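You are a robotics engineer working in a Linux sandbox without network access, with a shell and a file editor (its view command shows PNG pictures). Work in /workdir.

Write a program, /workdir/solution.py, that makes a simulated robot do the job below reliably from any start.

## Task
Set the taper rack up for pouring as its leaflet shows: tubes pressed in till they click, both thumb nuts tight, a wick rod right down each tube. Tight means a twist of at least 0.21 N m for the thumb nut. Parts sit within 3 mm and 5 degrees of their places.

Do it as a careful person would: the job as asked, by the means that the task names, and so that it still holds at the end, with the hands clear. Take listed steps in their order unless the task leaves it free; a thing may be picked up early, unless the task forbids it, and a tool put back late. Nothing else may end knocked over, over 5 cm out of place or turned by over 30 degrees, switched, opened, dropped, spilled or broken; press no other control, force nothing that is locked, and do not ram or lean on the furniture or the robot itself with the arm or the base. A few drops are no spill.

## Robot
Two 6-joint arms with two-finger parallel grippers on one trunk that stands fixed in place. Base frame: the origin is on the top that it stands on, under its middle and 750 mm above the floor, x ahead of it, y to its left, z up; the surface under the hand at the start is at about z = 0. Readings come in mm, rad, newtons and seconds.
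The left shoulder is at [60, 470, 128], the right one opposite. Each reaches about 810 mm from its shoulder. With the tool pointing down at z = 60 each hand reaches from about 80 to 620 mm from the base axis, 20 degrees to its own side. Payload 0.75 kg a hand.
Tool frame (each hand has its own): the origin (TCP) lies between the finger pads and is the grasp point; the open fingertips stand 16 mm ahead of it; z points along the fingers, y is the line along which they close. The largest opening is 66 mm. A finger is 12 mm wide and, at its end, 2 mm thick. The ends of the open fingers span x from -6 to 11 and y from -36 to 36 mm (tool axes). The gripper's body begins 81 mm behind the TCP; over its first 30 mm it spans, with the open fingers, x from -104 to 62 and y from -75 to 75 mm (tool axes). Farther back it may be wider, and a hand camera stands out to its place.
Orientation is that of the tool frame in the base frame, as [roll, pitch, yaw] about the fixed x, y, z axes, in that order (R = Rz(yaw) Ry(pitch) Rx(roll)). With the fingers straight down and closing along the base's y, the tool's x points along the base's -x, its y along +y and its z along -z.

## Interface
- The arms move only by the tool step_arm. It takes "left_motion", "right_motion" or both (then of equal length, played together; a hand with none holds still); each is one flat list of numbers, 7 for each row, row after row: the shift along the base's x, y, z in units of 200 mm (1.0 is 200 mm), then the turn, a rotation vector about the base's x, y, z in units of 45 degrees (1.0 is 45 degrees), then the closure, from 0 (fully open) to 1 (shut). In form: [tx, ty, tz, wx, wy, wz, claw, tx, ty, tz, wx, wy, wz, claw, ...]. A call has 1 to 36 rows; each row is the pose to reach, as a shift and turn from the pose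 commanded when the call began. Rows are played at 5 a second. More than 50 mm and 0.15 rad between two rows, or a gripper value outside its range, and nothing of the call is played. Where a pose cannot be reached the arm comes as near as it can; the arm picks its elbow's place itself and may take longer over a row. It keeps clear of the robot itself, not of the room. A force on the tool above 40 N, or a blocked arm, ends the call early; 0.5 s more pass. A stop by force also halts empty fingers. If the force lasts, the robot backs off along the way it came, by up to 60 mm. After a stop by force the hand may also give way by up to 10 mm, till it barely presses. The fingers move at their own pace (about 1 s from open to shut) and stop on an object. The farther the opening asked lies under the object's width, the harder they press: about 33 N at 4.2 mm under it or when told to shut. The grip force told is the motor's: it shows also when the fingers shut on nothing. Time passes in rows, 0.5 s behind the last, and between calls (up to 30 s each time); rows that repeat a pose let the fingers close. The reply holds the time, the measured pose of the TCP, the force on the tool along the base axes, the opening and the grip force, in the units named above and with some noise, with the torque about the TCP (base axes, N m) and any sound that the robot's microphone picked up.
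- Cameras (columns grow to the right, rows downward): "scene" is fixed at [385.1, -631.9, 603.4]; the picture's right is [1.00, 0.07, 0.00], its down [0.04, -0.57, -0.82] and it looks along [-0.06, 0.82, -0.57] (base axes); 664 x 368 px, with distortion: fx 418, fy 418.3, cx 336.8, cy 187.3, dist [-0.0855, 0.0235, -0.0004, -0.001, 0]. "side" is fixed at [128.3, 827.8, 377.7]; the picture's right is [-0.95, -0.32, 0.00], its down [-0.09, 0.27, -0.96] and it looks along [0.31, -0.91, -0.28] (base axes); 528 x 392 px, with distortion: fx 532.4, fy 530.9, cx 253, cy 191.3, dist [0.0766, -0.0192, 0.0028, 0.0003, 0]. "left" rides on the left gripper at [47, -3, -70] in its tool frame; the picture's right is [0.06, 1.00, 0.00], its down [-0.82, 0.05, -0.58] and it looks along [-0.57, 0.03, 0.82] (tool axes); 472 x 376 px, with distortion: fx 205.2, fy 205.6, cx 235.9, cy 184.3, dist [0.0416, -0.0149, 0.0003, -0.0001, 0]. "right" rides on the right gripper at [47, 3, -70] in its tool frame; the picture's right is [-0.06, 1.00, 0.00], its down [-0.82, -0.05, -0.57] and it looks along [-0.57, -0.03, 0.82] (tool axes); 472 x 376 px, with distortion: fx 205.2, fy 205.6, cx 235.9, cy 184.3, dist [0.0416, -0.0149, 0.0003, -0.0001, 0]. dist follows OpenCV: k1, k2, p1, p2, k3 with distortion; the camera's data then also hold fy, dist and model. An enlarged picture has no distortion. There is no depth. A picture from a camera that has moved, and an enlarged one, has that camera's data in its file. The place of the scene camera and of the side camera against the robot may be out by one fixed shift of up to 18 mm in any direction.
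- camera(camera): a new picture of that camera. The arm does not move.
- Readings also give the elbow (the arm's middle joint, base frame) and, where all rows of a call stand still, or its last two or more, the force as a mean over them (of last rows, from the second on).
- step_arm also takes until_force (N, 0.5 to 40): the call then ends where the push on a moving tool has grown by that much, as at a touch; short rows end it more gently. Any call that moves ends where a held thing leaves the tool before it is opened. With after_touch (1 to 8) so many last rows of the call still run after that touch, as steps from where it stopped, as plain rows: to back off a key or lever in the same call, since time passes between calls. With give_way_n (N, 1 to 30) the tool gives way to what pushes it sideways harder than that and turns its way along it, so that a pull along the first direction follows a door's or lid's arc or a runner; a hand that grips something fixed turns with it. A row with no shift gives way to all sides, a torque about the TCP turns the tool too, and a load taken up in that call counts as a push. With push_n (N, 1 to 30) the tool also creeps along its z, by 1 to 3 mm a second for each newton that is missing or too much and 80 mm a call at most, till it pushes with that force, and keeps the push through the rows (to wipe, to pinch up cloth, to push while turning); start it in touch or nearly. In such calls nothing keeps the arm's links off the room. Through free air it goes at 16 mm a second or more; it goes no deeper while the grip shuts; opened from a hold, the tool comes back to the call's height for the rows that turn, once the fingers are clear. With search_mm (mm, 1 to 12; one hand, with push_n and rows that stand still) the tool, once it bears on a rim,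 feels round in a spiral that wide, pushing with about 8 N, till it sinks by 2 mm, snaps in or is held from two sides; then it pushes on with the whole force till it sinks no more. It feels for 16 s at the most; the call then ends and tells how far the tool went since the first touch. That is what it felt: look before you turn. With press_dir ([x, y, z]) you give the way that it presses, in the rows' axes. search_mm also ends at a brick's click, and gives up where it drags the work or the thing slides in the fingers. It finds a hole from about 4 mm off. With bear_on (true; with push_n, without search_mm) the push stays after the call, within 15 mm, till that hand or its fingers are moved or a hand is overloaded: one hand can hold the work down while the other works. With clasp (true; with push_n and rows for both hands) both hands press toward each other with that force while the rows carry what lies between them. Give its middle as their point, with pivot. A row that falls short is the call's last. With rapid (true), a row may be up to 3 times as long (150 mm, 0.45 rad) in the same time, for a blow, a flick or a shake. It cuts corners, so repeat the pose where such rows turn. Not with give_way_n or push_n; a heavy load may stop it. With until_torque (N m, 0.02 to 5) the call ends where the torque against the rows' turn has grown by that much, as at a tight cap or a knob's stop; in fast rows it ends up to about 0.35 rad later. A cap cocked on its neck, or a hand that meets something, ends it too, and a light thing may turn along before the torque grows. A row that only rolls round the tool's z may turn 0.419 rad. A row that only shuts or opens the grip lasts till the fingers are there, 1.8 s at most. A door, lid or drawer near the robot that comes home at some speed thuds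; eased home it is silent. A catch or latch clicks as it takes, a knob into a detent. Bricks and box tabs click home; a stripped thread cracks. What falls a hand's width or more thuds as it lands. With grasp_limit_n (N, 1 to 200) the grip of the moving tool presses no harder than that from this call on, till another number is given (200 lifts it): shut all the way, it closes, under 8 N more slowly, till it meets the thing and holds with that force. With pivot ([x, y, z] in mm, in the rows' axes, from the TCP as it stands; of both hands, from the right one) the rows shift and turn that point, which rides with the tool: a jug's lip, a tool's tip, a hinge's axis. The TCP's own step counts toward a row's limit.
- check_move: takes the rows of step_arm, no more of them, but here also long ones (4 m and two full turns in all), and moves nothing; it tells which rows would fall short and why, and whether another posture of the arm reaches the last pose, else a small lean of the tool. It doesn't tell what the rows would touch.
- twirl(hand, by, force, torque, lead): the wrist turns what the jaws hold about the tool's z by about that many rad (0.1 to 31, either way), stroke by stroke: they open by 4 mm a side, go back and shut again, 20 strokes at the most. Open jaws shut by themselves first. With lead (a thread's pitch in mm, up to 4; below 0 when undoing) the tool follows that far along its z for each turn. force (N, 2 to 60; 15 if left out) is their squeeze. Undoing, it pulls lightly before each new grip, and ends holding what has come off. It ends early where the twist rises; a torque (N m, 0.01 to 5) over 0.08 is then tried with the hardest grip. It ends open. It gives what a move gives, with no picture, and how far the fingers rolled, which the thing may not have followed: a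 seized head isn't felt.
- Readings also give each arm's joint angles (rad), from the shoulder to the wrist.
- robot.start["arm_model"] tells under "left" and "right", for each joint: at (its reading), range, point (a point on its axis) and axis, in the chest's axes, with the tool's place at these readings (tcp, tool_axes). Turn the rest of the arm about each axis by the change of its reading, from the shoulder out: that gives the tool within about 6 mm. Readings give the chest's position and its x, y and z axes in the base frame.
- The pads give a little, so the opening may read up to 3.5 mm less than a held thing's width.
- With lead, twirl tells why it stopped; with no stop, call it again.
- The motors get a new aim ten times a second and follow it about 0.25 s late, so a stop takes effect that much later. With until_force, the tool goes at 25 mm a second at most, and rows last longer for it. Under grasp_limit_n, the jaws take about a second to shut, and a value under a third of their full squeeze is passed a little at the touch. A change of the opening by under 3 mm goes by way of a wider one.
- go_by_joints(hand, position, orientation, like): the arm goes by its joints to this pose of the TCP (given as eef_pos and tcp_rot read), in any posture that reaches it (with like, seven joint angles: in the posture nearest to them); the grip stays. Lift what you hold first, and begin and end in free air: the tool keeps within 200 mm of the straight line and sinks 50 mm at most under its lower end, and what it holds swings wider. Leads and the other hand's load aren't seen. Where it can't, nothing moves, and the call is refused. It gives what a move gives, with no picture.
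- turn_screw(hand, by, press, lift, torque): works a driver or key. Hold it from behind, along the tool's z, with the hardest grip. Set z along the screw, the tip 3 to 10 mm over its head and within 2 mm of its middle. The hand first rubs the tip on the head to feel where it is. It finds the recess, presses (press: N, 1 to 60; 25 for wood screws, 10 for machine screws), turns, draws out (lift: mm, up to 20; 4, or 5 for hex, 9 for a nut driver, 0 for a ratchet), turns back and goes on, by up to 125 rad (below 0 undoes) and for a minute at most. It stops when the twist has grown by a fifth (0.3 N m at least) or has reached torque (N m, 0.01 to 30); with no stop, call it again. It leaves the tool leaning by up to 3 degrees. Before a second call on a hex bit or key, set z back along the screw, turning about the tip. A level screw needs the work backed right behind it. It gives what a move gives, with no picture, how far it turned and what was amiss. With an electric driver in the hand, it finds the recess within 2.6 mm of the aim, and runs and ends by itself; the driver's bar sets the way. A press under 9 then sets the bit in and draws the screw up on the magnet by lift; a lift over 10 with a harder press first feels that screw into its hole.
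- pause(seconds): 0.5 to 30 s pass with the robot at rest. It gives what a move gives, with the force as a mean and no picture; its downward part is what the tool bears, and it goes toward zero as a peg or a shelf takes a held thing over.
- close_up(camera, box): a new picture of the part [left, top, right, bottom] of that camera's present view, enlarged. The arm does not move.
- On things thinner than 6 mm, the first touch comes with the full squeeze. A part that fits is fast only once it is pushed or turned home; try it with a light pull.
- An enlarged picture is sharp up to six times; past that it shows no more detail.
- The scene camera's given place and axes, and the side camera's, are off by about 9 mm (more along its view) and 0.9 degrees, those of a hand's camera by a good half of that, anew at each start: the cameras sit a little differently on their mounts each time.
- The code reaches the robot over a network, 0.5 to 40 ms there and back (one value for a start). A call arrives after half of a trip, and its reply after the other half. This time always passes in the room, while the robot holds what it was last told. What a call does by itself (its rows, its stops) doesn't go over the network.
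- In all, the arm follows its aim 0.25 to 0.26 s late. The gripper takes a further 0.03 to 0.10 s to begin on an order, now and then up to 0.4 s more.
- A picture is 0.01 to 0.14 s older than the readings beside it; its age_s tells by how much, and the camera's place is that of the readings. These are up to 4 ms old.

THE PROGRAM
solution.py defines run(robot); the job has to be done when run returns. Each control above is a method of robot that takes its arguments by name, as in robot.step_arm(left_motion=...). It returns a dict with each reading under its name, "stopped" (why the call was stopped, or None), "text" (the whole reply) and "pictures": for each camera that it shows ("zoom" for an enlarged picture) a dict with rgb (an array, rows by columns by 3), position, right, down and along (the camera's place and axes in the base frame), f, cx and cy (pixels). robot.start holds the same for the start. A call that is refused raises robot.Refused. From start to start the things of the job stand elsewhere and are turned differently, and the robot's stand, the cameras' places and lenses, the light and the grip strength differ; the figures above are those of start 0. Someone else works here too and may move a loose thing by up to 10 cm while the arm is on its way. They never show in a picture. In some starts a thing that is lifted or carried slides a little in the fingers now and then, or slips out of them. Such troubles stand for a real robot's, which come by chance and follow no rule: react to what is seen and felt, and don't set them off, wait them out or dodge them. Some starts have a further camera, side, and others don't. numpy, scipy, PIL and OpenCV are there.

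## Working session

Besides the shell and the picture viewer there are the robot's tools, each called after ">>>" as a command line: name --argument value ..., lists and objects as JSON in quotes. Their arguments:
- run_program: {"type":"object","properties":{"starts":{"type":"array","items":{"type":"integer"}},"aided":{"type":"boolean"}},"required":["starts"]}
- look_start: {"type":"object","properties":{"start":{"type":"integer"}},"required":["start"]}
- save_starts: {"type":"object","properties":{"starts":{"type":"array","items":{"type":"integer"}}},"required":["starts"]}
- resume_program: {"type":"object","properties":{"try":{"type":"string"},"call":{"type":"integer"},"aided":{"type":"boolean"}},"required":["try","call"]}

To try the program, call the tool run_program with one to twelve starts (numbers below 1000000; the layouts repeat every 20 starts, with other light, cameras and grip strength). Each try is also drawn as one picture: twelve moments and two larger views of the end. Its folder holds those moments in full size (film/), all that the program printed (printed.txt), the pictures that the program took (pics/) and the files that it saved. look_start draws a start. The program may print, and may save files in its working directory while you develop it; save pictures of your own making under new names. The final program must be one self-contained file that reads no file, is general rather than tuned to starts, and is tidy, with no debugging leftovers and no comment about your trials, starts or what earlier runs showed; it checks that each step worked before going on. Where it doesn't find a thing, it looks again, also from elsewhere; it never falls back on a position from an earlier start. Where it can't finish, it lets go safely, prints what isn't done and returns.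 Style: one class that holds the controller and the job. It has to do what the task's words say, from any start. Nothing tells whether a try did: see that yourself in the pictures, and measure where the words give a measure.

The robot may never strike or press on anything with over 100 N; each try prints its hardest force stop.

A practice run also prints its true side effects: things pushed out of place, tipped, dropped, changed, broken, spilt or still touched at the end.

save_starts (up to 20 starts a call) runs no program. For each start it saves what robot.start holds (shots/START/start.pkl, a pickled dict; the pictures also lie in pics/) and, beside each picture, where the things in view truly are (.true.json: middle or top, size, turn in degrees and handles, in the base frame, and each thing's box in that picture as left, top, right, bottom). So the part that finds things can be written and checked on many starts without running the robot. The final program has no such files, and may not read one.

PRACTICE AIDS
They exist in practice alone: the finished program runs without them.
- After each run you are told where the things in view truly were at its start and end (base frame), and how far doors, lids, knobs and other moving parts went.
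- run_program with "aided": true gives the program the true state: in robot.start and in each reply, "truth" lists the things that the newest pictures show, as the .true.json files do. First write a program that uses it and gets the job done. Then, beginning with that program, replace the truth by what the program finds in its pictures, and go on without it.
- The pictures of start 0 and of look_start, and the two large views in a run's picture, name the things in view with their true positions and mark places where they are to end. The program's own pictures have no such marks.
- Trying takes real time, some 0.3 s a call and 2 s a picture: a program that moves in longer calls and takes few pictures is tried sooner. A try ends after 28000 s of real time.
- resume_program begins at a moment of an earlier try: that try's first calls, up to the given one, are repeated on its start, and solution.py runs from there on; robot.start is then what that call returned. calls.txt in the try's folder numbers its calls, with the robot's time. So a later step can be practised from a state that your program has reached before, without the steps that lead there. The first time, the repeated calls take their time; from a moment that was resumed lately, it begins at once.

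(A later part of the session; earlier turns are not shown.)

```bash
cd /workdir && cat src/5job.py
```

```text
SAFE_HEIGHT = 160.0
TWIST_MARKS = (0.38, 0.34, 0.32, 0.3, 0.28, 0.26, 0.24, 0.24, 0.23, 0.23, 0.22, 0.22)  # N m; 0.21 counts as tight
PAD_MIDDLE = 2.5  # along the tool's x
ROOM_ROUND_FALLEN = 13  # how much wider than a fallen part the jaws open
SLID = spread(0, (40, 0, 0))  # a long thing that lies elsewhere along its own length still shows most of its edges
TROUGH_SLIDES = [pose((x, 0, 0)) for x in (-20, 20, -40, 40, -60, 60, -80, 80)]
SEATED_SHARE = {'tube': 0.68, 'trough': 0.64, 'nut': 0.5}  # of its edges; the bare rack's own edges stay below these
SURVEY = [(hand, 130, y, tilt) for hand, y in (('left', 230), ('right', -130)) for tilt in (0, 18, -12)]
FURTHER_SURVEY = [('left', 300, 300, 8), ('right', 300, -200, 8), ('left', 260, 90, 10), ('left', 150, 420, 5),
                  ('right', 150, -300, 5)]


class Job:
    """Controller of both arms, and the job. A step that goes amiss raises RuntimeError."""

    def __init__(self, robot):
        self.robot, self.reading = robot, robot.start
        self.tubes_in, self.trough_on, self.nuts_on, self.nuts_tight, self.rods_in = [], False, [], [], []
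        self.latched, self.area, self.leaflet = 0, None, None
        self.lost, self.vain_searches, self.tried_grips = {}, 0, []
        self.left, self.right = self.arms = [arm_of(robot.start, hand) for hand in ('left', 'right')]
        self.state, self.cov = np.zeros(20), np.diag(np.tile(FLAW_SPREAD, 2) ** 2)
        self.rng, self.body = np.random.default_rng(0), robot_surface(self.arms)
        for k, arm in enumerate(self.arms):
            arm.flaws, arm.lens = slice(10 * k, 10 * k + 10), robot.start['pictures'][arm.hand]
            arm.claw, arm.way, arm.aim = 0.0, np.zeros(6), self.read(arm)[:3, :3]
            arm.load, arm.parked, arm.calibrated = None, False, False
            given = pose_of(arm.lens['position'], [arm.lens[key] for key in ('right', 'down', 'along')])
            arm.mount = inv(self.read(arm)) @ given
        self.things = []
        self.rack = self.new_thing('rack', rack_shape(), (135, 30, 20), np.pi)
        self.rod_block = self.new_thing('rod block', block_shape(40), (50, 50, 40), np.pi / 2)
        self.tube_block = self.new_thing('tube block', block_shape(22), (50, 50, 22), np.pi / 2)
        self.trough = self.new_thing('trough', trough_shape(), (130, 25, 10), np.pi)
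        self.nuts = [self.new_thing('nut', nut_shape(), (14, 14, 15), 0.1) for _ in POSTS]
        for block, part, top in ((self.tube_block, TUBE, 107), (self.rod_block, ROD, 134)):
            block.part, block.slots = part, [(*slot, top) for slot in SLOTS]
            block.filled = list(block.slots)

    def new_thing(self, name, shape, size, period):
        """A thing on the table; its x, y and yaw join the arms' flaws in the Kalman filter's state."""
        first = len(self.state)
        self.state, self.cov = np.pad(self.state, (0, 3)), np.pad(self.cov, (0, 3))
        self.things.append(SimpleNamespace(name=name, shape=shape, size=size, period=period, part=None, filled=[],
                                           pose=None, focus=size[2], index=slice(first, first + 3)))
        return self.things[-1]

    # Readings

    def call(self, name, **arguments):
        try:
            reply = getattr(self.robot, name)(**arguments)
        except self.robot.Refused as refusal:
            raise RuntimeError(f'the robot refused a call: {refusal}') from refusal
        if 'left_eef_pos' in reply:
            self.reading = reply
        heard = str(reply.get('heard'))
        self.latched += heard.count('snap') - heard.count('pop')
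        return reply

    def sense(self, arm, name):
        return np.array(self.reading[f'{arm.hand}_{name}'])

    def angles(self, arm):
        return self.sense(arm, 'joint angles')[JOINTS]

    def read(self, arm):
        return pose(self.sense(arm, 'eef_pos'), Rotation.from_euler('xyz', self.sense(arm, 'tcp_rot')).as_matrix())

    def error(self, arm, angles):
        """How far the tool truly lies from where it is read, as far as the pictures have shown."""
        tool, jacobian = forward(arm, angles)
        return apart(tool, forward(arm, angles + flaw_effects(jacobian) @ self.state[arm.flaws])[0])

    def tool(self, arm):
        return nudged(self.read(arm), self.error(arm, self.angles(arm)))

    # Motion. Friction leaves each joint a dead band behind its command; arm.way tells on which side.

    def angles_for(self, arm, goal):
        rounding = apart(self.read(arm), forward(arm, self.angles(arm))[0])
        angles = posture(arm, goal)[0]
        for _ in range(3):
            angles = solve(arm, nudged(goal, rounding - self.error(arm, angles)), angles)[0]
        return angles

    def play(self, arm, twists, **options):
        """One row for each twist. Keeps track of the commanded axes, and of what the fingers hold."""
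        rows, before = [np.r_[twist[3:] / 200, twist[:3] / (45 * DEG), arm.claw] for twist in twists], self.read(arm)
        reply = self.call('step_arm', **{f'{arm.hand}_motion': np.ravel(rows).tolist()}, **options)
        reset = 'now the measured' in (reply['stopped'] or '')
        arm.aim = self.read(arm)[:3, :3] if reset else turn(twists[-1][:3]) @ arm.aim
        if arm.load and self.sense(arm, 'finger_gap') < arm.load.part.width - 6:
            name, arm.load = arm.load.part.name, None
            self.lost[name] = (before + self.read(arm))[:3, 3] / 2 * (1, 1, 0)
            raise RuntimeError(f'the {name} has left the fingers')
        return reply

    def step(self, arm, twists, **options):
        """Plays turns and shifts from the commanded pose, with further rows where a step is too long."""
        path = [np.zeros(6)]
        for twist in twists:
            change = twist - path[-1]
            count = 1 + int(max(np.linalg.norm(change[:3]) / 0.145, np.linalg.norm(change[3:]) / 48))
            path += list(np.linspace(path[-1], twist, count + 1)[1:])
        return self.play(arm, path[1:37], **options)

    def glide(self, arm, end, pace, **options):
        """A straight, eased move of the TCP to these joint angles, led by the joints' dead bands."""
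        start = self.angles(arm)
        first, jacobian = forward(arm, start)
        before, lead = first, arm.way * dead_band(jacobian)
        whole = apart(first, forward(arm, end)[0])
        count = int(min(30, 1 + max(np.linalg.norm(whole[3:]) / pace, np.linalg.norm(whole[:3]) / 0.085)))
        way, twists = arm.way, []
        for part in np.r_[np.arange(1, count + 1) / count, 1]:
            part = part * part * (3 - 2 * part)
            there, jacobian = forward(arm, start + part * (end - start))
            there[:3, 3] = first[:3, 3] + part * whole[3:]
            way = np.clip(way + np.linalg.lstsq(jacobian, apart(before, there), rcond=None)[0] / 0.002, -1, 1)
            twists.append(apart(first, there) + jacobian @ (way * dead_band(jacobian) - lead))
            before = there
        arm.way, arm.parked = way, False
        reply = self.step(arm, twists, **options)
        if 'left the tool' in (reply['stopped'] or '') and not arm.load:
            return self.glide(arm, end, pace, **options)
        if not (options and reply['stopped']) and np.linalg.norm(apart(self.read(arm), there)[3:]) > 30:
            raise RuntimeError('the arm does not get where it should')
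        return reply

    def travel(self, arm, goal, pace=28.0, **options):
        start, end = self.angles(arm), self.angles_for(arm, goal)
        if np.linalg.norm(end - start) > 2.6:
            self.glide(arm, (start + end) / 2, pace, **options)
        return self.glide(arm, end, pace, **options)

    def tip(self, arm):
        """The end of the fingers or of what they hold, in tool axes."""
        return carry(arm.load.held, arm.load.part.tip) if arm.load else 16 * UP

    def aloft(self, arm, goal):
        """The pose over this one at which the hand and its load pass above everything, however they turn."""
        tip = self.tip(arm)
        return leaned(arm, raised(goal, max(0, SAFE_HEIGHT + np.linalg.norm(tip) - goal[2, 3])), tip)

    def bend_elbow(self, arm):
        """Bends an elbow that is straight or beyond; plain moves would drive it against its stop."""
        angles = self.angles(arm)
        if angles[ELBOW] < 0.28:
            bends = np.outer(np.linspace(0, 0.7 - angles[ELBOW], 9)[1:], (0, -0.44, 1, 0, 0, 0))
            self.step(arm, [apart(forward(arm, angles)[0], forward(arm, angles + bend)[0]) for bend in bends])

    def rise(self, arm):
        if self.tool(arm)[2, 3] - np.linalg.norm(self.tip(arm)) < SAFE_HEIGHT - 15:
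            self.travel(arm, self.aloft(arm, self.tool(arm)))

    def other(self, arm):
        return self.right if arm is self.left else self.left

    def park(self, arm):
        if not arm.parked:
            self.rise(arm)
            side = np.sign(arm.shoulder[1])
            self.travel(arm, pose((290, 400 * side, 280), tool_axes(-20 * DEG * side)))
            arm.parked = True

    def fly(self, arm, goal, **options):
        """Up, across and down to a pose, with the other arm out of the way."""
        self.park(self.other(arm))
        self.rise(arm)
        via = self.aloft(arm, goal)
        reply = self.travel(arm, via)
        return self.travel(arm, goal, 16, **options) if np.abs(via - goal).max() > 1e-6 else reply

    def approach(self, arm, goal):
        """Straight to a pose if the hand is close to it, else through the free air above."""
        off = apart(self.tool(arm), goal)
        if np.linalg.norm(off[3:5]) < 15 and np.linalg.norm(off[:3]) < 0.3:
            return self.travel(arm, goal, 12)
        return self.fly(arm, goal)

    def settle(self, arm, goal, points, tolerance=0.5):
        """Brings points of the tool (tool axes) over their goals. Each try comes in slowly and from the side
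        that the joints turn from on the way down, so that their friction acts alike every time."""
        down = np.where(self.angles_for(arm, raised(goal, -10)) > self.angles_for(arm, goal), 1, -1)
        down[SHOULDER] = 1
        for gain in (1, 1, 0.8, 0.6) + 8 * (0.45,):
            here, jacobian = forward(arm, self.angles(arm))
            band = dead_band(jacobian)
            angles = self.angles(arm) + gain * (self.angles_for(arm, goal) - self.angles(arm)) + (down - arm.way) * band
            reply = self.step(arm, [apart(here, forward(arm, angles - down * (2 * band + 0.016) * share)[0])
                                    for share in (1, 1, 0.7, 0.45, 0.25, 0.1, 0, 0)])
            arm.way = down
            if reply['stopped'] or self.sense(arm, 'ft_force')[2] > 8:
                raise RuntimeError('the hand met something in its way')
            miss = np.atleast_2d(carry(self.tool(arm), points) - carry(goal, points))
            if np.linalg.norm(miss[:, :2], axis=1).max() < tolerance and np.abs(miss[:, 2]).max() < 1 + 2 * tolerance:
                return
            tolerance *= 1.12
        raise RuntimeError('the hand does not come to rest where it should')

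    def relax(self, arm):
        """Takes the command back to the middle of the dead bands, so that the arm does not creep while the hand works."""
        jacobian = forward(arm, self.angles(arm))[1]
        self.step(arm, [-jacobian @ (arm.way * dead_band(jacobian))])
        arm.way = np.zeros(6)

    def sink(self, arm, depth, force, pace=1.5):
        """Straight down, till the push has grown by force; tells whether it has."""
        depths = np.linspace(0, depth, min(35, int(depth / pace) + 1) + 1)[1:]
        return bool(self.step(arm, [np.r_[np.zeros(5), -z] for z in depths], until_force=force)['stopped'])

    def descend(self, arm, path, force):
        """Follows tool poses downward; tells whether it got through. The joints' friction can stop a move
        too, so only a stop without headway counts."""
        for _ in range(6):
            here = self.tool(arm)
            ahead = [apart(here, there) for there in path if there[2, 3] < here[2, 3] - 2][:12]
            if not ahead:
                return True
            if self.step(arm, ahead, until_force=force)['stopped'] and here[2, 3] - self.tool(arm)[2, 3] < 6:
                break
        return self.tool(arm)[2, 3] < path[-1][2, 3] + 6

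    def take_aim(self, arm):
        """Commands a pose just above the one that is read, so that the commanded axes are known exactly."""
        place, angles = self.sense(arm, 'eef_pos') + 8 * UP, self.sense(arm, 'tcp_rot')
        self.call('go_by_joints', hand=arm.hand, position=place.tolist(), orientation=angles.tolist(),
                  like=self.sense(arm, 'joint angles').tolist())
        arm.aim, arm.way = Rotation.from_euler('xyz', angles).as_matrix(), np.zeros(6)

    def roll(self, arm, angle, pace, **options):
        """Turns the last joint alone, clockwise as the hand sees it."""
        angles = np.linspace(0, angle, int(abs(angle) / pace) + 2)[1:]
        return self.play(arm, [np.r_[arm.aim[:, 2] * wrap(part), 0, 0, 0] for part in angles], **options)

    def jaws(self, arm, gap, **options):
        arm.claw = float(np.clip(1 - gap / 66, 0, 1))
        if self.step(arm, [np.zeros(6)] * 2, **options)['stopped'] and gap > 0:
            self.step(arm, [np.zeros(6)] * 2)

    # Seeing

    def shoot(self, arm, points=None):
        """A picture of the hand's camera; given points in the base frame, an enlarged one round them."""
        if points is None:
            picture = self.call('camera', camera=arm.hand)['pictures'][arm.hand]
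        else:
            size = np.array(arm.lens['rgb'].shape[1::-1])
            spots = np.clip(pixels(arm.lens, carry(inv(self.tool(arm) @ arm.mount), points)), 0, size)
            half = size * np.clip(((np.ptp(spots, axis=0) + 24) / size).max(), 1 / 6, 0.6) / 2
            middle = np.clip((spots.min(0) + spots.max(0)) / 2, half, size - half)
            corners = np.r_[middle - half, middle + half].astype(int).tolist()
            picture = self.call('close_up', camera=arm.hand, box=corners)['pictures']['zoom']
        shot = dict(picture, image=picture['rgb'].astype(np.float32), zoom=picture['f'] / arm.lens['f'],
                    arm=arm, read=self.read(arm), angles=self.angles(arm))
        shot['mask'], shot['camera'] = finger_mask(shot, arm.mount, self.sense(arm, 'finger_gap')), self.camera(shot)
        return shot

    def camera(self, shot):
        return nudged(shot['read'], self.error(shot['arm'], shot['angles'])) @ shot['arm'].mount

    def fit(self, shape, expected, covs, shots, blockers=(), slides=()):
        """The best fit of a shape near its expected pose in camera axes: pose, share of edges found, information.
        Each further covariance, and each slide, allows for a mishap; its fit counts only if it is clearly better."""
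        fits = []
        for prior, cov in [(expected, cov) for cov in covs] + [(expected @ slide, covs[-1] + SLID / 30) for slide in slides]:
            starts = [prior] + search(shape, prior, cov, shots[0], blockers, self.rng)
            fit = max((refine(shape, start, prior, cov, shots[:1], blockers) for start in starts), key=lambda fit: fit[1])
            fits.append(refine(shape, fit[0], prior, cov, shots, blockers) if len(shots) > 1 else fit)
        return max(fits, key=lambda fit: fit[1] + 0.05 * (fit is fits[0]))

    def calibrate(self, arm):
        """Finds how the camera sits on the hand from the outline of the open fingers."""
        tips = carry(self.tool(arm), [(8, -45, 16), (8, 45, 16), (-10, 0, -10)])
        shots = [dict(shot, mask=shot['mask'] & False) for shot in (self.shoot(arm), self.shoot(arm, tips))]
        cov = adjoint(arm.mount) @ spread(0.4, (4, 4, 8)) @ adjoint(arm.mount).T
        seen, share, _ = self.fit(finger_shape(66), inv(arm.mount), [cov], shots)
        if share > 0.7:
            arm.mount = inv(seen)
        return share > 0.7

    def where(self, thing):
        return flat(*self.state[thing.index])

    def whole(self, thing):
        """A thing's shape with the solids of the parts that stand in it."""
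        shape = thing.shape
        for slot in thing.filled:
            shape = joined(shape, thing.part.shape, slot, False)
        return shape

    def known(self, but=None):
        return [thing for thing in self.things if thing is not but and thing.pose is not None]

    def extent(self, thing):
        return carry(self.where(thing), surface(self.whole(thing)[1]))

    def blockers(self, shot, but=None):
        """What may hide edges in a shot: solids, their pose in camera axes, and a margin."""
        arm, to_camera = shot['arm'], inv(self.camera(shot))
        found = [(self.whole(thing)[1], to_camera @ self.where(thing), 1.0) for thing in self.known(but)]
        return found + ([(arm.load.part.shape[1], inv(arm.mount) @ arm.load.held, 1.5)] if arm.load else [])

    def suppose(self, thing, place, doubt):
        """Starts a thing's estimate afresh."""
        self.state[thing.index] = place
        self.cov[thing.index, :] = self.cov[:, thing.index] = 0
        self.cov[thing.index, thing.index] = np.diag(np.square(doubt))

    def locate(self, thing, shots):
        """Fits a thing in shots from one pose, and learns its place and the arm's flaws from that."""
        arm, where = shots[0]['arm'], self.where(thing)
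        camera, jacobian = self.camera(shots[0]), forward(arm, shots[0]['angles'])[1]
        from_tool = adjoint(inv(where) @ pose(shots[0]['read'][:3, 3]))
        effect = np.zeros((6, len(self.state)))
        effect[:, arm.flaws] = -from_tool @ jacobian @ flaw_effects(jacobian)
        effect[:, thing.index] = adjoint(pose(axes=where[:3, :3].T))[:, [3, 4, 2]]
        cov = effect @ self.cov @ effect.T + from_tool @ spread(0.2, 0.7) @ from_tool.T
        expected = inv(camera) @ where
        covs = [cov, cov + SLID] if thing.period > 2 else [cov]
        seen, share, information = self.fit(self.whole(thing), expected, covs, shots, self.blockers(shots[0], thing))
        change = twist_of(inv(expected) @ seen)
        if share < 0.55 or change @ np.linalg.solve(cov, change) > 45:
            return False
        self.state = self.state + self.cov @ effect.T @ np.linalg.solve(cov, change)
        gain = np.linalg.solve(np.eye(6) + information @ cov, information)
        self.cov = self.cov - self.cov @ effect.T @ gain @ effect @ self.cov
        thing.pose = self.camera(shots[0]) @ seen
        return True

    def look(self, arm, thing, focus=None):
        """Locates a thing from where the hand is; returns the shots, or None if it is not where it was."""
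        self.cov[thing.index, thing.index] += np.diag([2, 2, 0.015]) ** 2
        shots = [self.shoot(arm), self.shoot(arm, self.extent(thing) if focus is None else focus)]
        return shots if self.locate(thing, shots) else None

    def spot(self, shape, expected, covs, shots, but=None, slides=()):
        """Pose of a part in the base frame, and the share of its edges found."""
        camera = self.camera(shots[0])
        seen, share, _ = self.fit(shape, inv(camera) @ expected, covs, shots, self.blockers(shots[0], but), slides)
        return camera @ seen, share

    def standing(self, block, shots):
        """The parts that stand in a block, as (slot, pose), the clearest first."""
        filled, found, lean = block.filled, [], 1.5 if block.part is ROD else 0.7
        for slot in block.slots:
            cov = about(UP * (block.size[2] - slot[2]), spread((lean, lean, 0.01), (0.6, 0.6, 0.5)))
            block.filled = [other for other in block.slots if other != slot]
            where, share = self.spot(block.part.shape, block.pose @ pose(slot), [cov], shots)
            if share > (0.54 if slot in filled else 0.67) and (block.part is TUBE or shows_colour(shots[-1], ROD, where)):
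                found.append((share, slot, where))
        block.filled = filled
        return [entry[1:] for entry in sorted(found, key=lambda entry: -entry[0])]

    def view(self, arm, point, distance, azimuth, tilt=0.0):
        """Brings a point into the free part of the hand's picture, leaning as little as the reach allows."""
        axes, aim = tool_axes(azimuth, tilt), arm.mount[:3, 3] + distance * unit(np.array([-0.2, 0, 1]))
        goal = leaned(arm, pose(point - axes @ aim, axes), aim, 570)
        if not arm.load:
            self.rise(arm)
            arm.claw = 0.0
        self.fly(arm, self.aloft(arm, goal))

    def view_thing(self, arm, thing):
        x, y, yaw = self.state[thing.index]
        point = np.array([x, y, thing.focus])
        azimuth = bearing(arm, point)
        if thing.period > 2:
            azimuth += wrap(yaw + np.pi / 2 - azimuth, np.pi)
        self.view(arm, point, 240, azimuth)

    def nearest_arm(self, point):
        return min(self.arms, key=lambda arm: reach(arm, point))

    def overview(self, hand, x, y, tilt):
        arm, axes = getattr(self, hand), tool_axes(0, tilt * DEG)
        self.rise(arm)
        self.travel(arm, leaned(arm, pose(np.array([x, y, 400]) - axes @ arm.mount[:3, 3], axes)))
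        return self.shoot(arm)

    def room_round(self, thing, point):
        """Level distance from a point to the nearest known thing but this one."""
        return min([footprint_gap(other, self.where(other), [point])[0] for other in self.known(thing)], default=np.inf)

    def pick_out(self, thing, shots, arm=None):
        """Takes a close look at the likeliest sightings of a thing till one fits it."""
        tried = []
        for _, x, y, yaw in sorted((seen for shot in shots for seen in sightings(shot, self.camera(shot), thing)), reverse=True):
            point = np.array([x, y, 0])
            if len(tried) == 3 or any(np.hypot(x - u, y - v) < 25 for u, v in tried) or self.room_round(thing, point) < 12:
                continue
            tried.append((x, y))
            looker, doubt = arm or self.nearest_arm(point), 8 if thing.name == 'nut' else 20
            self.suppose(thing, (x, y, yaw), (doubt, doubt, 0.12))
            self.view_thing(looker, thing)
            shot, known = self.shoot(looker), (self.state.copy(), self.cov.copy())
            if self.locate(thing, [shot]) and self.room_round(thing, self.where(thing)[:3, 3]) > 8:
                parts = self.standing(thing, [shot, self.shoot(looker, self.extent(thing))]) if thing.filled else []
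                if 2 * len(parts) >= len(thing.filled):
                    thing.home = self.where(thing)
                    return True
            (self.state, self.cov), thing.pose = known, None
        return False

    def find(self, thing, shots=(), arm=None):
        """Finds a thing in the given shots, or else in new ones from above the whole table."""
        thing.pose = None
        if self.pick_out(thing, shots, arm):
            return
        for hand, *place in SURVEY + FURTHER_SURVEY:
            self.park(self.other(getattr(self, hand)))
            if self.pick_out(thing, [self.overview(hand, *place)], arm):
                return
        raise RuntimeError(f'the {thing.name} is not to be seen')

    def inspect(self, arm, thing):
        """Close shots of a thing, after finding it again if it has been moved."""
        for _ in range(3):
            if thing.pose is not None:
                self.view_thing(arm, thing)
                shots = self.look(arm, thing)
                if shots:
                    return shots
            point = self.where(thing)[:3, 3]
            self.view(arm, point, 400, bearing(arm, point))
            self.find(thing, [self.shoot(arm)], arm)
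        raise RuntimeError(f'the {thing.name} does not show clearly')

    def revisit(self, arm, thing):
        """Inspects a thing for which a grip has been planned; the plan is void if the thing has been moved."""
        before, shots = self.where(thing), self.inspect(arm, thing)
        if np.linalg.norm(apart(before, self.where(thing))[3:]) > 15:
            raise RuntimeError(f'the {thing.name} has been moved')
        return shots

    def survey(self):
        shots = []
        for arm in self.arms:
            self.bend_elbow(arm)
            self.rise(arm)
        for hand, *place in SURVEY:
            shots.append(self.overview(hand, *place))
            arm = shots[-1]['arm']
            if not arm.calibrated:
                arm.calibrated = self.calibrate(arm)
        self.leaflet = leaflet_pose(shots)
        self.find(self.rack, shots, self.left)
        self.inspect(self.right, self.rack)
        self.find(self.rod_block, shots[3:], self.right)
        self.find(self.tube_block, shots[:3], self.left)
        self.find(self.trough, shots)
        for nut in self.nuts:
            self.attempt(functools.partial(self.find, nut, shots), 1)
        self.area = np.percentile(np.vstack([self.extent(thing) for thing in self.known()])[:, :2], (0, 100), 0)
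```

```bash
cd /workdir && cat src/6steps.py
```

```text
    # Planning where the hand goes

    def obstacles(self, but=None, axis=None):
        """Points on the robot, the leaflet and the things, but for one thing and for what is gripped at an upright axis."""
        points = np.vstack([self.body] + [self.extent(thing) for thing in self.known(but)])
        if self.leaflet is not None:
            sheet = on_leaflet(list(itertools.product(range(-210, 211, 12), range(0, 301, 10))))
            points = np.vstack([points, carry(self.leaflet, sheet)])
        return points if axis is None else points[np.linalg.norm(points[:, :2] - axis[:2], axis=1) > 13]

    def best_pose(self, arm, poses, gap, points, most=580, height=0):
        """Of (cost, pose) pairs, the cheapest one that the arm reaches, also that much higher, with room for the hand."""
        best = np.inf, None
        for cost, goal in sorted(poses, key=lambda pair: pair[0]):
            length = stretch(arm, raised(goal, height))
            cost += max(0, length - 555) / 40
            if length < most and cost < best[0]:
                near = points[np.linalg.norm(points - goal[:3, 3], axis=1) < 230]
                room = min(clearance(raised(goal, z), gap, near) for z in (0, 12, 30, 60))
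                cost += max(0, 9 - room) / 3 + 10 * (room < 1)
                if cost < best[0]:
                    angles, miss = posture(arm, goal)
                    cost += 3 * max(0, 0.4 - angles[WRIST])
                    if miss < 1 and angles[ELBOW] < 2.75 and cost < best[0]:
                        best = cost, goal
        return best

    def around(self, arm, point, tilts, span=150):
        """(cost, pose) pairs for the TCP at a point, facing all ways, with these tilts in degrees."""
        return [(abs(off) / 120 + abs(tilt) / 40, pose(point, tool_axes(bearing(arm, point) + off * DEG, tilt * DEG)))
                for tilt in tilts for off in range(-span, span + 1, 10)]

    def facing(self, arm, poses):
        """(cost, pose) pairs that favour the camera's side of the hand turned toward the shoulder."""
        return [(abs(wrap(heading(-goal[:3, 0]) - bearing(arm, goal[:3, 3]))) / 2, goal) for goal in poses]

    def upright(self, arm, goal, seat):
        """The tool pose nearest to goal that holds the part along the seat's z with its tip at the seat."""
        axis = goal[:3, :3] @ arm.load.held[:3, 2]
        axes = turn(unit(np.cross(axis, seat[:3, 2])) * np.arccos(min(1, axis @ seat[:3, 2]))) @ goal[:3, :3]
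        return pose(seat[:3, 3] - axes @ self.tip(arm), axes)

    # Gripping and carrying

    def grasp(self, arm, goal, gap, part, where, thing=None, doubt=spread(0.6, 1.8)):
        """Comes down on a part that is at pose where, shuts the fingers and checks what they hold."""
        grip, low = inv(where) @ goal, carry(goal, 16 * UP)[2] < 12
        hold = grip[:3, 3] if thing else UP * grip[2, 3]
        arm.claw = 1 - gap / 66
        self.approach(arm, leaned(arm, raised(goal, 45)))
        shots, cov = [self.shoot(arm), self.shoot(arm, carry(where, surface(part.shape[1])))], about(hold, doubt)
        seen, share = self.spot(part.shape, where, [cov, cov + SLID] if part is TROUGH else [cov], shots, thing)
        if share < 0.45 or np.linalg.norm(carry(seen, hold) - carry(where, hold)) > 5 * np.sqrt(doubt[3, 3]):
            raise RuntimeError(f'the {part.name} is no longer where it was seen')
        goal = pose(carry(seen, grip[:3, 3]), turn(UP * apart(where, seen)[2]) @ goal[:3, :3])
        self.settle(arm, leaned(arm, raised(goal, 34)), (0, 0, 0), 1.0)
        stopped, miss = self.travel(arm, goal, 6, until_force=10)['stopped'], apart(goal, self.tool(arm))[3:]
        if stopped and miss[2] > 4:
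            raise RuntimeError('the fingers met something on the way down')
        if np.linalg.norm(miss[:2]) > 2.5 and not stopped and not low:
            self.settle(arm, goal, (0, 0, 0), 1.3)
        self.jaws(arm, 0, grasp_limit_n=200)
        if not part.width - 5.5 < self.sense(arm, 'finger_gap') < part.width + 2:
            raise RuntimeError(f'the fingers did not shut on the {part.name}')
        held = inv(self.tool(arm)) @ seen
        held[1, 3] -= carry(held, hold)[1]
        arm.load = SimpleNamespace(part=part, held=held, source=self.tool(arm) @ held, tries=0)

    def lift(self, arm, height):
        self.travel(arm, leaned(arm, raised(self.tool(arm), height), self.tip(arm), 595), 7)

    def carrier(self):
        return next((arm for arm in self.arms if arm.load), None)

    def check_load(self, arm, shots, cov, swing=7):
        """Measures how the part lies in the fingers, where it may have slid, or swung by some degrees.
        Tells whether the part shows."""
        load, to_part = arm.load, adjoint(inv(arm.load.held))
        cov = about(inv(load.held)[:3, 3], cov)
        covs = [cov, cov + to_part @ spread((0, swing, 0), (6, 0, 9)) @ to_part.T]
        slides = TROUGH_SLIDES * (load.part is TROUGH)
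        seen, share, _ = self.fit(load.part.shape, inv(arm.mount) @ load.held, covs, shots, slides=slides)
        if share > 0.48:
            load.held = arm.mount @ seen
        return share > 0.48

    def check_lean(self, arm):
        """Shows a tube or rod to the other hand's camera: from the side its lean in the fingers is plain to see."""
        load, other, side = arm.load, self.other(arm), np.sign(arm.shoulder[1])
        self.fly(arm, self.aloft(arm, pose((290, 90 * side, 0), tool_axes(0, lean_of(load.held)))))
        where, axes = self.tool(arm) @ load.held, tool_axes(side * np.pi / 2, 35 * DEG)
        middle, other.claw = carry(where, load.part.middle), 0.0
        self.travel(other, pose(middle + (0, -290 * side, 70) - axes @ other.mount[:3, 3], axes))
        shots = [self.shoot(other), self.shoot(other, middle + surface([drum(0, 0, -70, 70, 35)]))]
        to_part = adjoint(inv(load.held))
        seen, share = self.spot(load.part.shape, where, [to_part @ spread((0.7, 6, 0.3), 4) @ to_part.T], shots[::-1])
        if share > 0.4:
            load.held = pose(axes=turn([0, lean_of(inv(self.tool(arm)) @ seen) - lean_of(load.held), 0])) @ load.held

    def shoot_load(self, arm):
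        return self.shoot(arm, carry(self.tool(arm) @ arm.load.held, surface(arm.load.part.shape[1])))

    def release(self, arm, gap, height=45):
        arm.load = None
        self.jaws(arm, gap)
        self.lift(arm, height)

    def set_down(self, arm, goal, height=15):
        """Lowers the load toward a tool pose till it stands on something, and lets go. Returns the part's pose."""
        self.fly(arm, leaned(arm, raised(goal, height + 5), self.tip(arm)), until_force=8)
        self.settle(arm, raised(goal, height), self.tip(arm), 1.0)
        self.sink(arm, height + 13, 5)
        where = self.tool(arm) @ arm.load.held
        self.release(arm, min(66, arm.load.part.width + 14))
        return where

    def free_places(self, arms):
        """Places on the table with room all round and in easy reach of these arms, the best first."""
        points = np.vstack([self.obstacles(), *self.lost.values()])
        places = np.array([(x, y, 0) for x in range(140, 381, 30) for y in np.arange(*self.area[:, 1] + (80, -80), 30)])
        room = np.array([(np.linalg.norm(points[:, :2] - place[:2], axis=1) - points[:, 2] * 0.7).min() for place in places])
        lengths = np.array([reach(arm, places) for arm in arms])
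        merit = np.minimum(room, 70) - np.maximum(np.abs(lengths - 400) - 130, 0).sum(0) - lengths.sum(0) / 100
        return places[np.argsort(-merit)]

    # The rack: drawn a little toward the robot where its posts or holes are out of easy reach

    def on_rack(self, x, z):
        return self.rack.pose @ pose((x, 0, z))

    def add_to_rack(self, part, x, z):
        self.rack.shape = joined(self.rack.shape, part.shape, (x, 0, z))

    def look_at_rack(self, arm, focus=None):
        shots = self.look(arm, self.rack, focus)
        if not shots:
            self.inspect(arm, self.rack)
            raise RuntimeError('the rack was not where it had been seen')
        return shots

    def check_seat(self, arm, part, x, z, cov):
        """The pose of a part that should sit on the rack at x and z, or None if it does not show near there."""
        seat = self.on_rack(x, z)
        corners = surface(part.shape[1])
        corners = corners[corners[:, 2] > -40]
        shots = [self.shoot(arm), self.shoot(arm, carry(seat, np.vstack([corners + 25 * UP, 1.5 * corners])))]
        where, share = self.spot(part.shape, seat, [cov], shots[::-1], slides=TROUGH_SLIDES * (part is TROUGH))
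        shown = shows_colour(shots[1], part, where) if part is ROD else share > SEATED_SHARE[part.name]
        return where if shown else None

    def strain(self, where):
        """By how much the work on a rack that stands there lies beyond the arms' easy reach."""
        posts, holes = (carry(where, [(x, 0, 0) for x in xs]) for xs in (POSTS, HOLES))
        rods = self.where(self.rod_block)[:3, 3]
        far = [np.min([reach(arm, posts) for arm in self.arms], 0).max(), reach(self.left, holes).max(),
               np.min([np.maximum(reach(arm, holes), reach(arm, rods)) for arm in self.arms], 0).max()]
        return np.maximum(np.array(far) - (527, 605, 700), 0) @ (2, 1, 1)

    def plan_swing(self):
        """The post to draw and the rack's pose once it has swung round its other end; None to leave the rack."""
        rack, here, points = self.rack, self.where(self.rack), self.obstacles(but=self.rack)
        points = np.vstack([points, carry(self.where(self.trough), [(0, -45, 0), (0, 45, 0)])])
        gap = footprint_gap(rack, here, points).min()
        plans = [(self.strain(here) - 30, None)]
        for x, way in itertools.product(POSTS, (-1, 1)):
            heel = here @ pose((-1.1 * x, 0, 0))
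            for angle in range(2, 29):
                there = heel @ flat(0, 0, way * angle * DEG) @ inv(heel) @ here
                off, room = apart(rack.home, there), footprint_gap(rack, there, points).min()
                if room < min(gap, 4) or np.linalg.norm(off[3:]) > 65 or abs(off[2]) > 26 * DEG:
                    break
                cost = 0.3 * angle + 0.8 * max(0, min(gap, 20) - room) + 25 * (np.linalg.norm(off[3:]) > 43)
                plans.append((self.strain(there) + cost, (x, there)))
        return min(plans, key=lambda plan: plan[0])[1]

    def plan_post(self, arm, x):
        point = self.on_rack(x, 46)[:3, 3]
        return self.best_pose(arm, self.around(arm, point, range(10, 46, 5), 90), 44, self.obstacles(axis=point), height=45)

    def drag(self, arm, goal):
        """Draws what the fingers hold over the table toward a tool pose, and then takes the pull off again."""
        aim = self.tool(arm)
        for _ in range(3):
            left = apart(self.tool(arm), goal)
            if np.linalg.norm(left[3:5]) < 4:
                break
            if self.step(arm, np.linspace(0 * left, left, 16)[1:], until_force=25)['stopped']:
                return
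            aim = nudged(aim, left)
        self.step(arm, np.linspace(np.zeros(6), apart(aim, self.tool(arm)), 5)[1:])

    def swing_rack(self):
        rack = self.rack
        for _ in range(3):
            plan = self.plan_swing()
            if plan is None:
                return
            arm = min(self.arms, key=lambda arm: self.plan_post(arm, plan[0])[0])
            self.inspect(arm, rack)
            x, place = self.plan_swing() or plan
            pick = self.plan_post(arm, x)[1]
            if pick is None:
                return
            self.grasp(arm, pick, 44, SimpleNamespace(name='rack', shape=rack.shape, width=16), rack.pose, rack)
            held, arm.load = arm.load.held, None
            self.drag(arm, raised(place @ inv(held), 2))
            change = apart(self.where(rack), self.tool(arm) @ held)[[3, 4, 2]]
            self.suppose(rack, self.state[rack.index] + change, (8, 8, 0.08))
            self.release(arm, 60)
            self.inspect(arm, rack)

    # Parts that have fallen

    def scan(self, part, point, distance, radius):
        """Likely poses of a fallen part round a point, as (score, pose), and the two shots that show them."""
        arm, size, shots = self.nearest_arm(point), radius + np.ptp(part.profile[:, 0]) / 2, []
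        for side in (-1, 1):
            self.view(arm, point, distance, bearing(arm, point) + side * 35 * DEG, 15 * DEG)
            shots.append(self.shoot(arm, point + surface([box([-size] * 3, (size, size, 0))]) if size < 120 else None))
        bodies = [(self.whole(thing)[1], self.where(thing)) for thing in self.known()]
        if size >= 120:
            self.leaflet = leaflet_pose(shots, self.leaflet)
        if self.leaflet is not None:
            bodies.append(([box((0, -215, 0), (300, 215, 265))], self.leaflet))
        return resting_poses(part, shots, bodies, point, radius + abs(part.skin[0, 2] - part.middle[2]), self.rng), shots

    def confirm(self, part, point):
        """The pose of a fallen part that shows clearly from both sides near a point, else None. Tubes and rods
        that stand in the rack do not count."""
        found, shots = self.scan(part, point, 230, 25)
        faint, least, doubt, shifts = (0.23, 0.68, 2, (0, 3, -3)) if part is NUT else (0.24, 0.62, 3, (0,))
        best, cov = (least, None), about(part.middle, spread((3, 3, 0.01), doubt))
        for score, where in (entry for entry in found[:5] if entry[0] > faint):
            starts = [flat(x, y) @ where for x in shifts for y in shifts]
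            fits = [[self.spot(part.shape, start, [cov], [shot]) for start in starts] for shot in shots]
            fits = [max(tries, key=lambda fit: fit[1]) for tries in fits]
            again = [self.spot(part.shape, fit[0], [cov], [shot]) for fit, shot in zip(fits[::-1], shots)]
            (one, first), (two, second) = (max(pair, key=lambda fit: fit[1]) for pair in zip(fits, again))
            share = (first + second + min(first, second)) / 3 + score - found[0][0]
            off = np.abs(carry(inv(self.where(self.rack)) @ one, part.middle))
            if share > best[0] and not (part is not NUT and one[2, 2] > 0.9 and off[0] < 80 and off[1] < 15):
                best = share, one @ twisted(twist_of(inv(one) @ two) / 2)
        return best[1]

    def seek(self, part, everywhere):
        """The pose of a fallen part, looked for where it was lost and then all over the table; None if unseen."""
        start, tried = self.lost.get(part.name, np.r_[self.area.mean(0), 0]), []
        points = [np.array([x, y, 0]) for x in (130, 280, 430) for y in np.linspace(*self.area[:, 1], 5)]
        points = sorted(points, key=lambda point: np.linalg.norm(point - start)) * (everywhere and self.vain_searches < 2)
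        for point in [start] + points:
            limit, faint = (len(tried) + 3, 0.13) if point is start else (len(tried) + 2, 0.22)
            for score, where in self.scan(part, point, 350, 150)[0]:
                middle = carry(where, part.middle)
                if score > faint and len(tried) < limit and all(np.linalg.norm((middle - other)[:2]) > 25 for other in tried):
                    tried.append(middle)
                    where = self.confirm(part, middle)
                    if where is not None:
                        self.lost[part.name] = carry(where, part.middle) * (1, 1, 0)
                        return where
        self.vain_searches += everywhere
        return None

    def grips(self, part, where, lean, hold, gap, rolls=range(0, 360, 6)):
        """(cost, pose) pairs for the hand across a part that lies anyhow. lean: the tool's tilt were the part upright.
        The fingertips stay above the part's underside, and the hand above the table and among the job's things."""
        where, found = along(where[:3, 3], where[:3, 2]), []
        point = carry(where, UP * hold)
        floor = point[2] - part.width / 2 * np.hypot(*where[:2, 2]) - 20 * max(0, abs(where[2, 2]) - 0.7)
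        for roll in rolls:
            axes = where[:3, :3] @ tool_axes(roll * DEG, lean * DEG)
            if axes[2, 2] < -0.7:
                ends = [(x, y, 16) for x in (-4, 7) for y in (-gap / 2, gap / 2)] @ axes.T
                back = max(10 * (part is NUT), (max(floor, 0) + 0.5 - point[2] - ends[:, 2].min()) / -axes[2, 2])
                goal = pose(point - axes @ (2, 0, back), axes)
                corners = hand_corners(goal)
                beyond = np.r_[corners[:, :2] - self.area[1], self.area[0] - corners[:, :2] - (200, 0)].max()
                if back < 14 and corners[:, 2].min() > 6:
                    found.append((max(0, beyond) / 15 + 3 * abs(axes[2, 1]) + back / 14, goal))
        return found

    def plan_grip(self, arm, part, where, choices):
        """Cost and tool pose of the best grip on a fallen part, of choices of (cost, lean, hold). Grips like
        those that were tried before cost more."""
        gap, poses = part.width + ROOM_ROUND_FALLEN, []
        for cost, lean, hold in choices:
            for more, goal in self.grips(part, where, lean, hold, gap):
                more += 3 * sum(np.abs(apart(goal, tried) * (50, 50, 50, 1, 1, 1)).max() < 8 for tried in self.tried_grips)
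                poses.append((cost + more + abs(wrap(heading(-goal[:3, 0]) - bearing(arm, goal[:3, 3]))) / 4, goal))
        return self.best_pose(arm, poses, gap, self.obstacles(), 590, 45)

    def pick_up(self, arm, part, where, goal):
        self.tried_grips.append(goal)
        self.grasp(arm, goal, part.width + ROOM_ROUND_FALLEN, part, where, doubt=spread((1.5, 1.5, 0.01), 3))
        arm.load.source, self.tried_grips = None, []
        self.lift(arm, 45)

    def plan_shift(self, part, where):
        """Cost, arm and tool pose for taking a fallen part anyhow: a nut nearly along its axis, others across it."""
        choices = [(abs(lean) / 5 if part is NUT else abs(abs(lean) - 90) / 20, lean, hold)
                   for lean in range(-145, 146, 5 if part is NUT else 15) for hold in part.holds]
        plans = [(*self.plan_grip(arm, part, where, choices), arm) for arm in self.arms]
        return min(plans, key=lambda plan: plan[0] + reach(plan[2], where[:3, 3]) / 200)

    def lay_down(self, arm, taker, choice=None):
        """Sets the load on a free place: a nut as upright as the hand can lean, a tube or rod on its side, and
        so that the arm taker can grip it there, from above or with this choice of (lean, hold)."""
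        part, held, points = arm.load.part, arm.load.held, self.obstacles()
        lean, poses = lean_of(held), []
        tilt = np.clip(lean if part is NUT else lean - np.sign(lean) * np.pi / 2, -38 * DEG, 38 * DEG)

        def trouble(grips):
            return min(12, self.best_pose(taker, grips, part.width + ROOM_ROUND_FALLEN, points, 570, 45)[0])

        for place in self.free_places([arm, taker])[:16]:
            from_above = 0 if choice else trouble(self.around(taker, place + 20 * UP, [0]))
            for off in range(-160, 161, 20):
                goal = pose(axes=tool_axes(bearing(arm, place) + off * DEG, tilt))
                goal = pose(place - np.r_[carry(goal @ held, part.middle)[:2], underside(part, goal @ held)]) @ goal
                ends = carry(goal @ held, np.linspace(*part.profile[[0, -1], 0], 7)[:, None] * UP) * (1, 1, 0)
                cost = abs(off) / 120 + max(0, 45 - np.linalg.norm((points[:, None] - ends)[..., :2], axis=2).min()) / 5
                if choice:
                    lying = along(ends[0] + UP * part.width / 2, unit(ends[0] - ends[-1]))
                    cost += trouble(self.grips(part, lying, *choice, part.width + ROOM_ROUND_FALLEN, (0, 180)))
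                poses.append((cost + from_above, goal))
        goal = self.best_pose(arm, poses, part.width + 14, points, 590, 45)[1]
        if goal is None:
            raise RuntimeError(f'there is no place to set the {part.name} down')
        self.lost[part.name] = carry(goal @ held, part.middle) * (1, 1, 0)
        return self.set_down(arm, goal)

    def put_back(self, arm):
        """Returns the load to where it stood, or lays it down if it was picked up from a fall."""
        if arm.load.source is None:
            self.lay_down(arm, arm)
        else:
            self.set_down(arm, arm.load.source @ inv(arm.load.held), 40)
```

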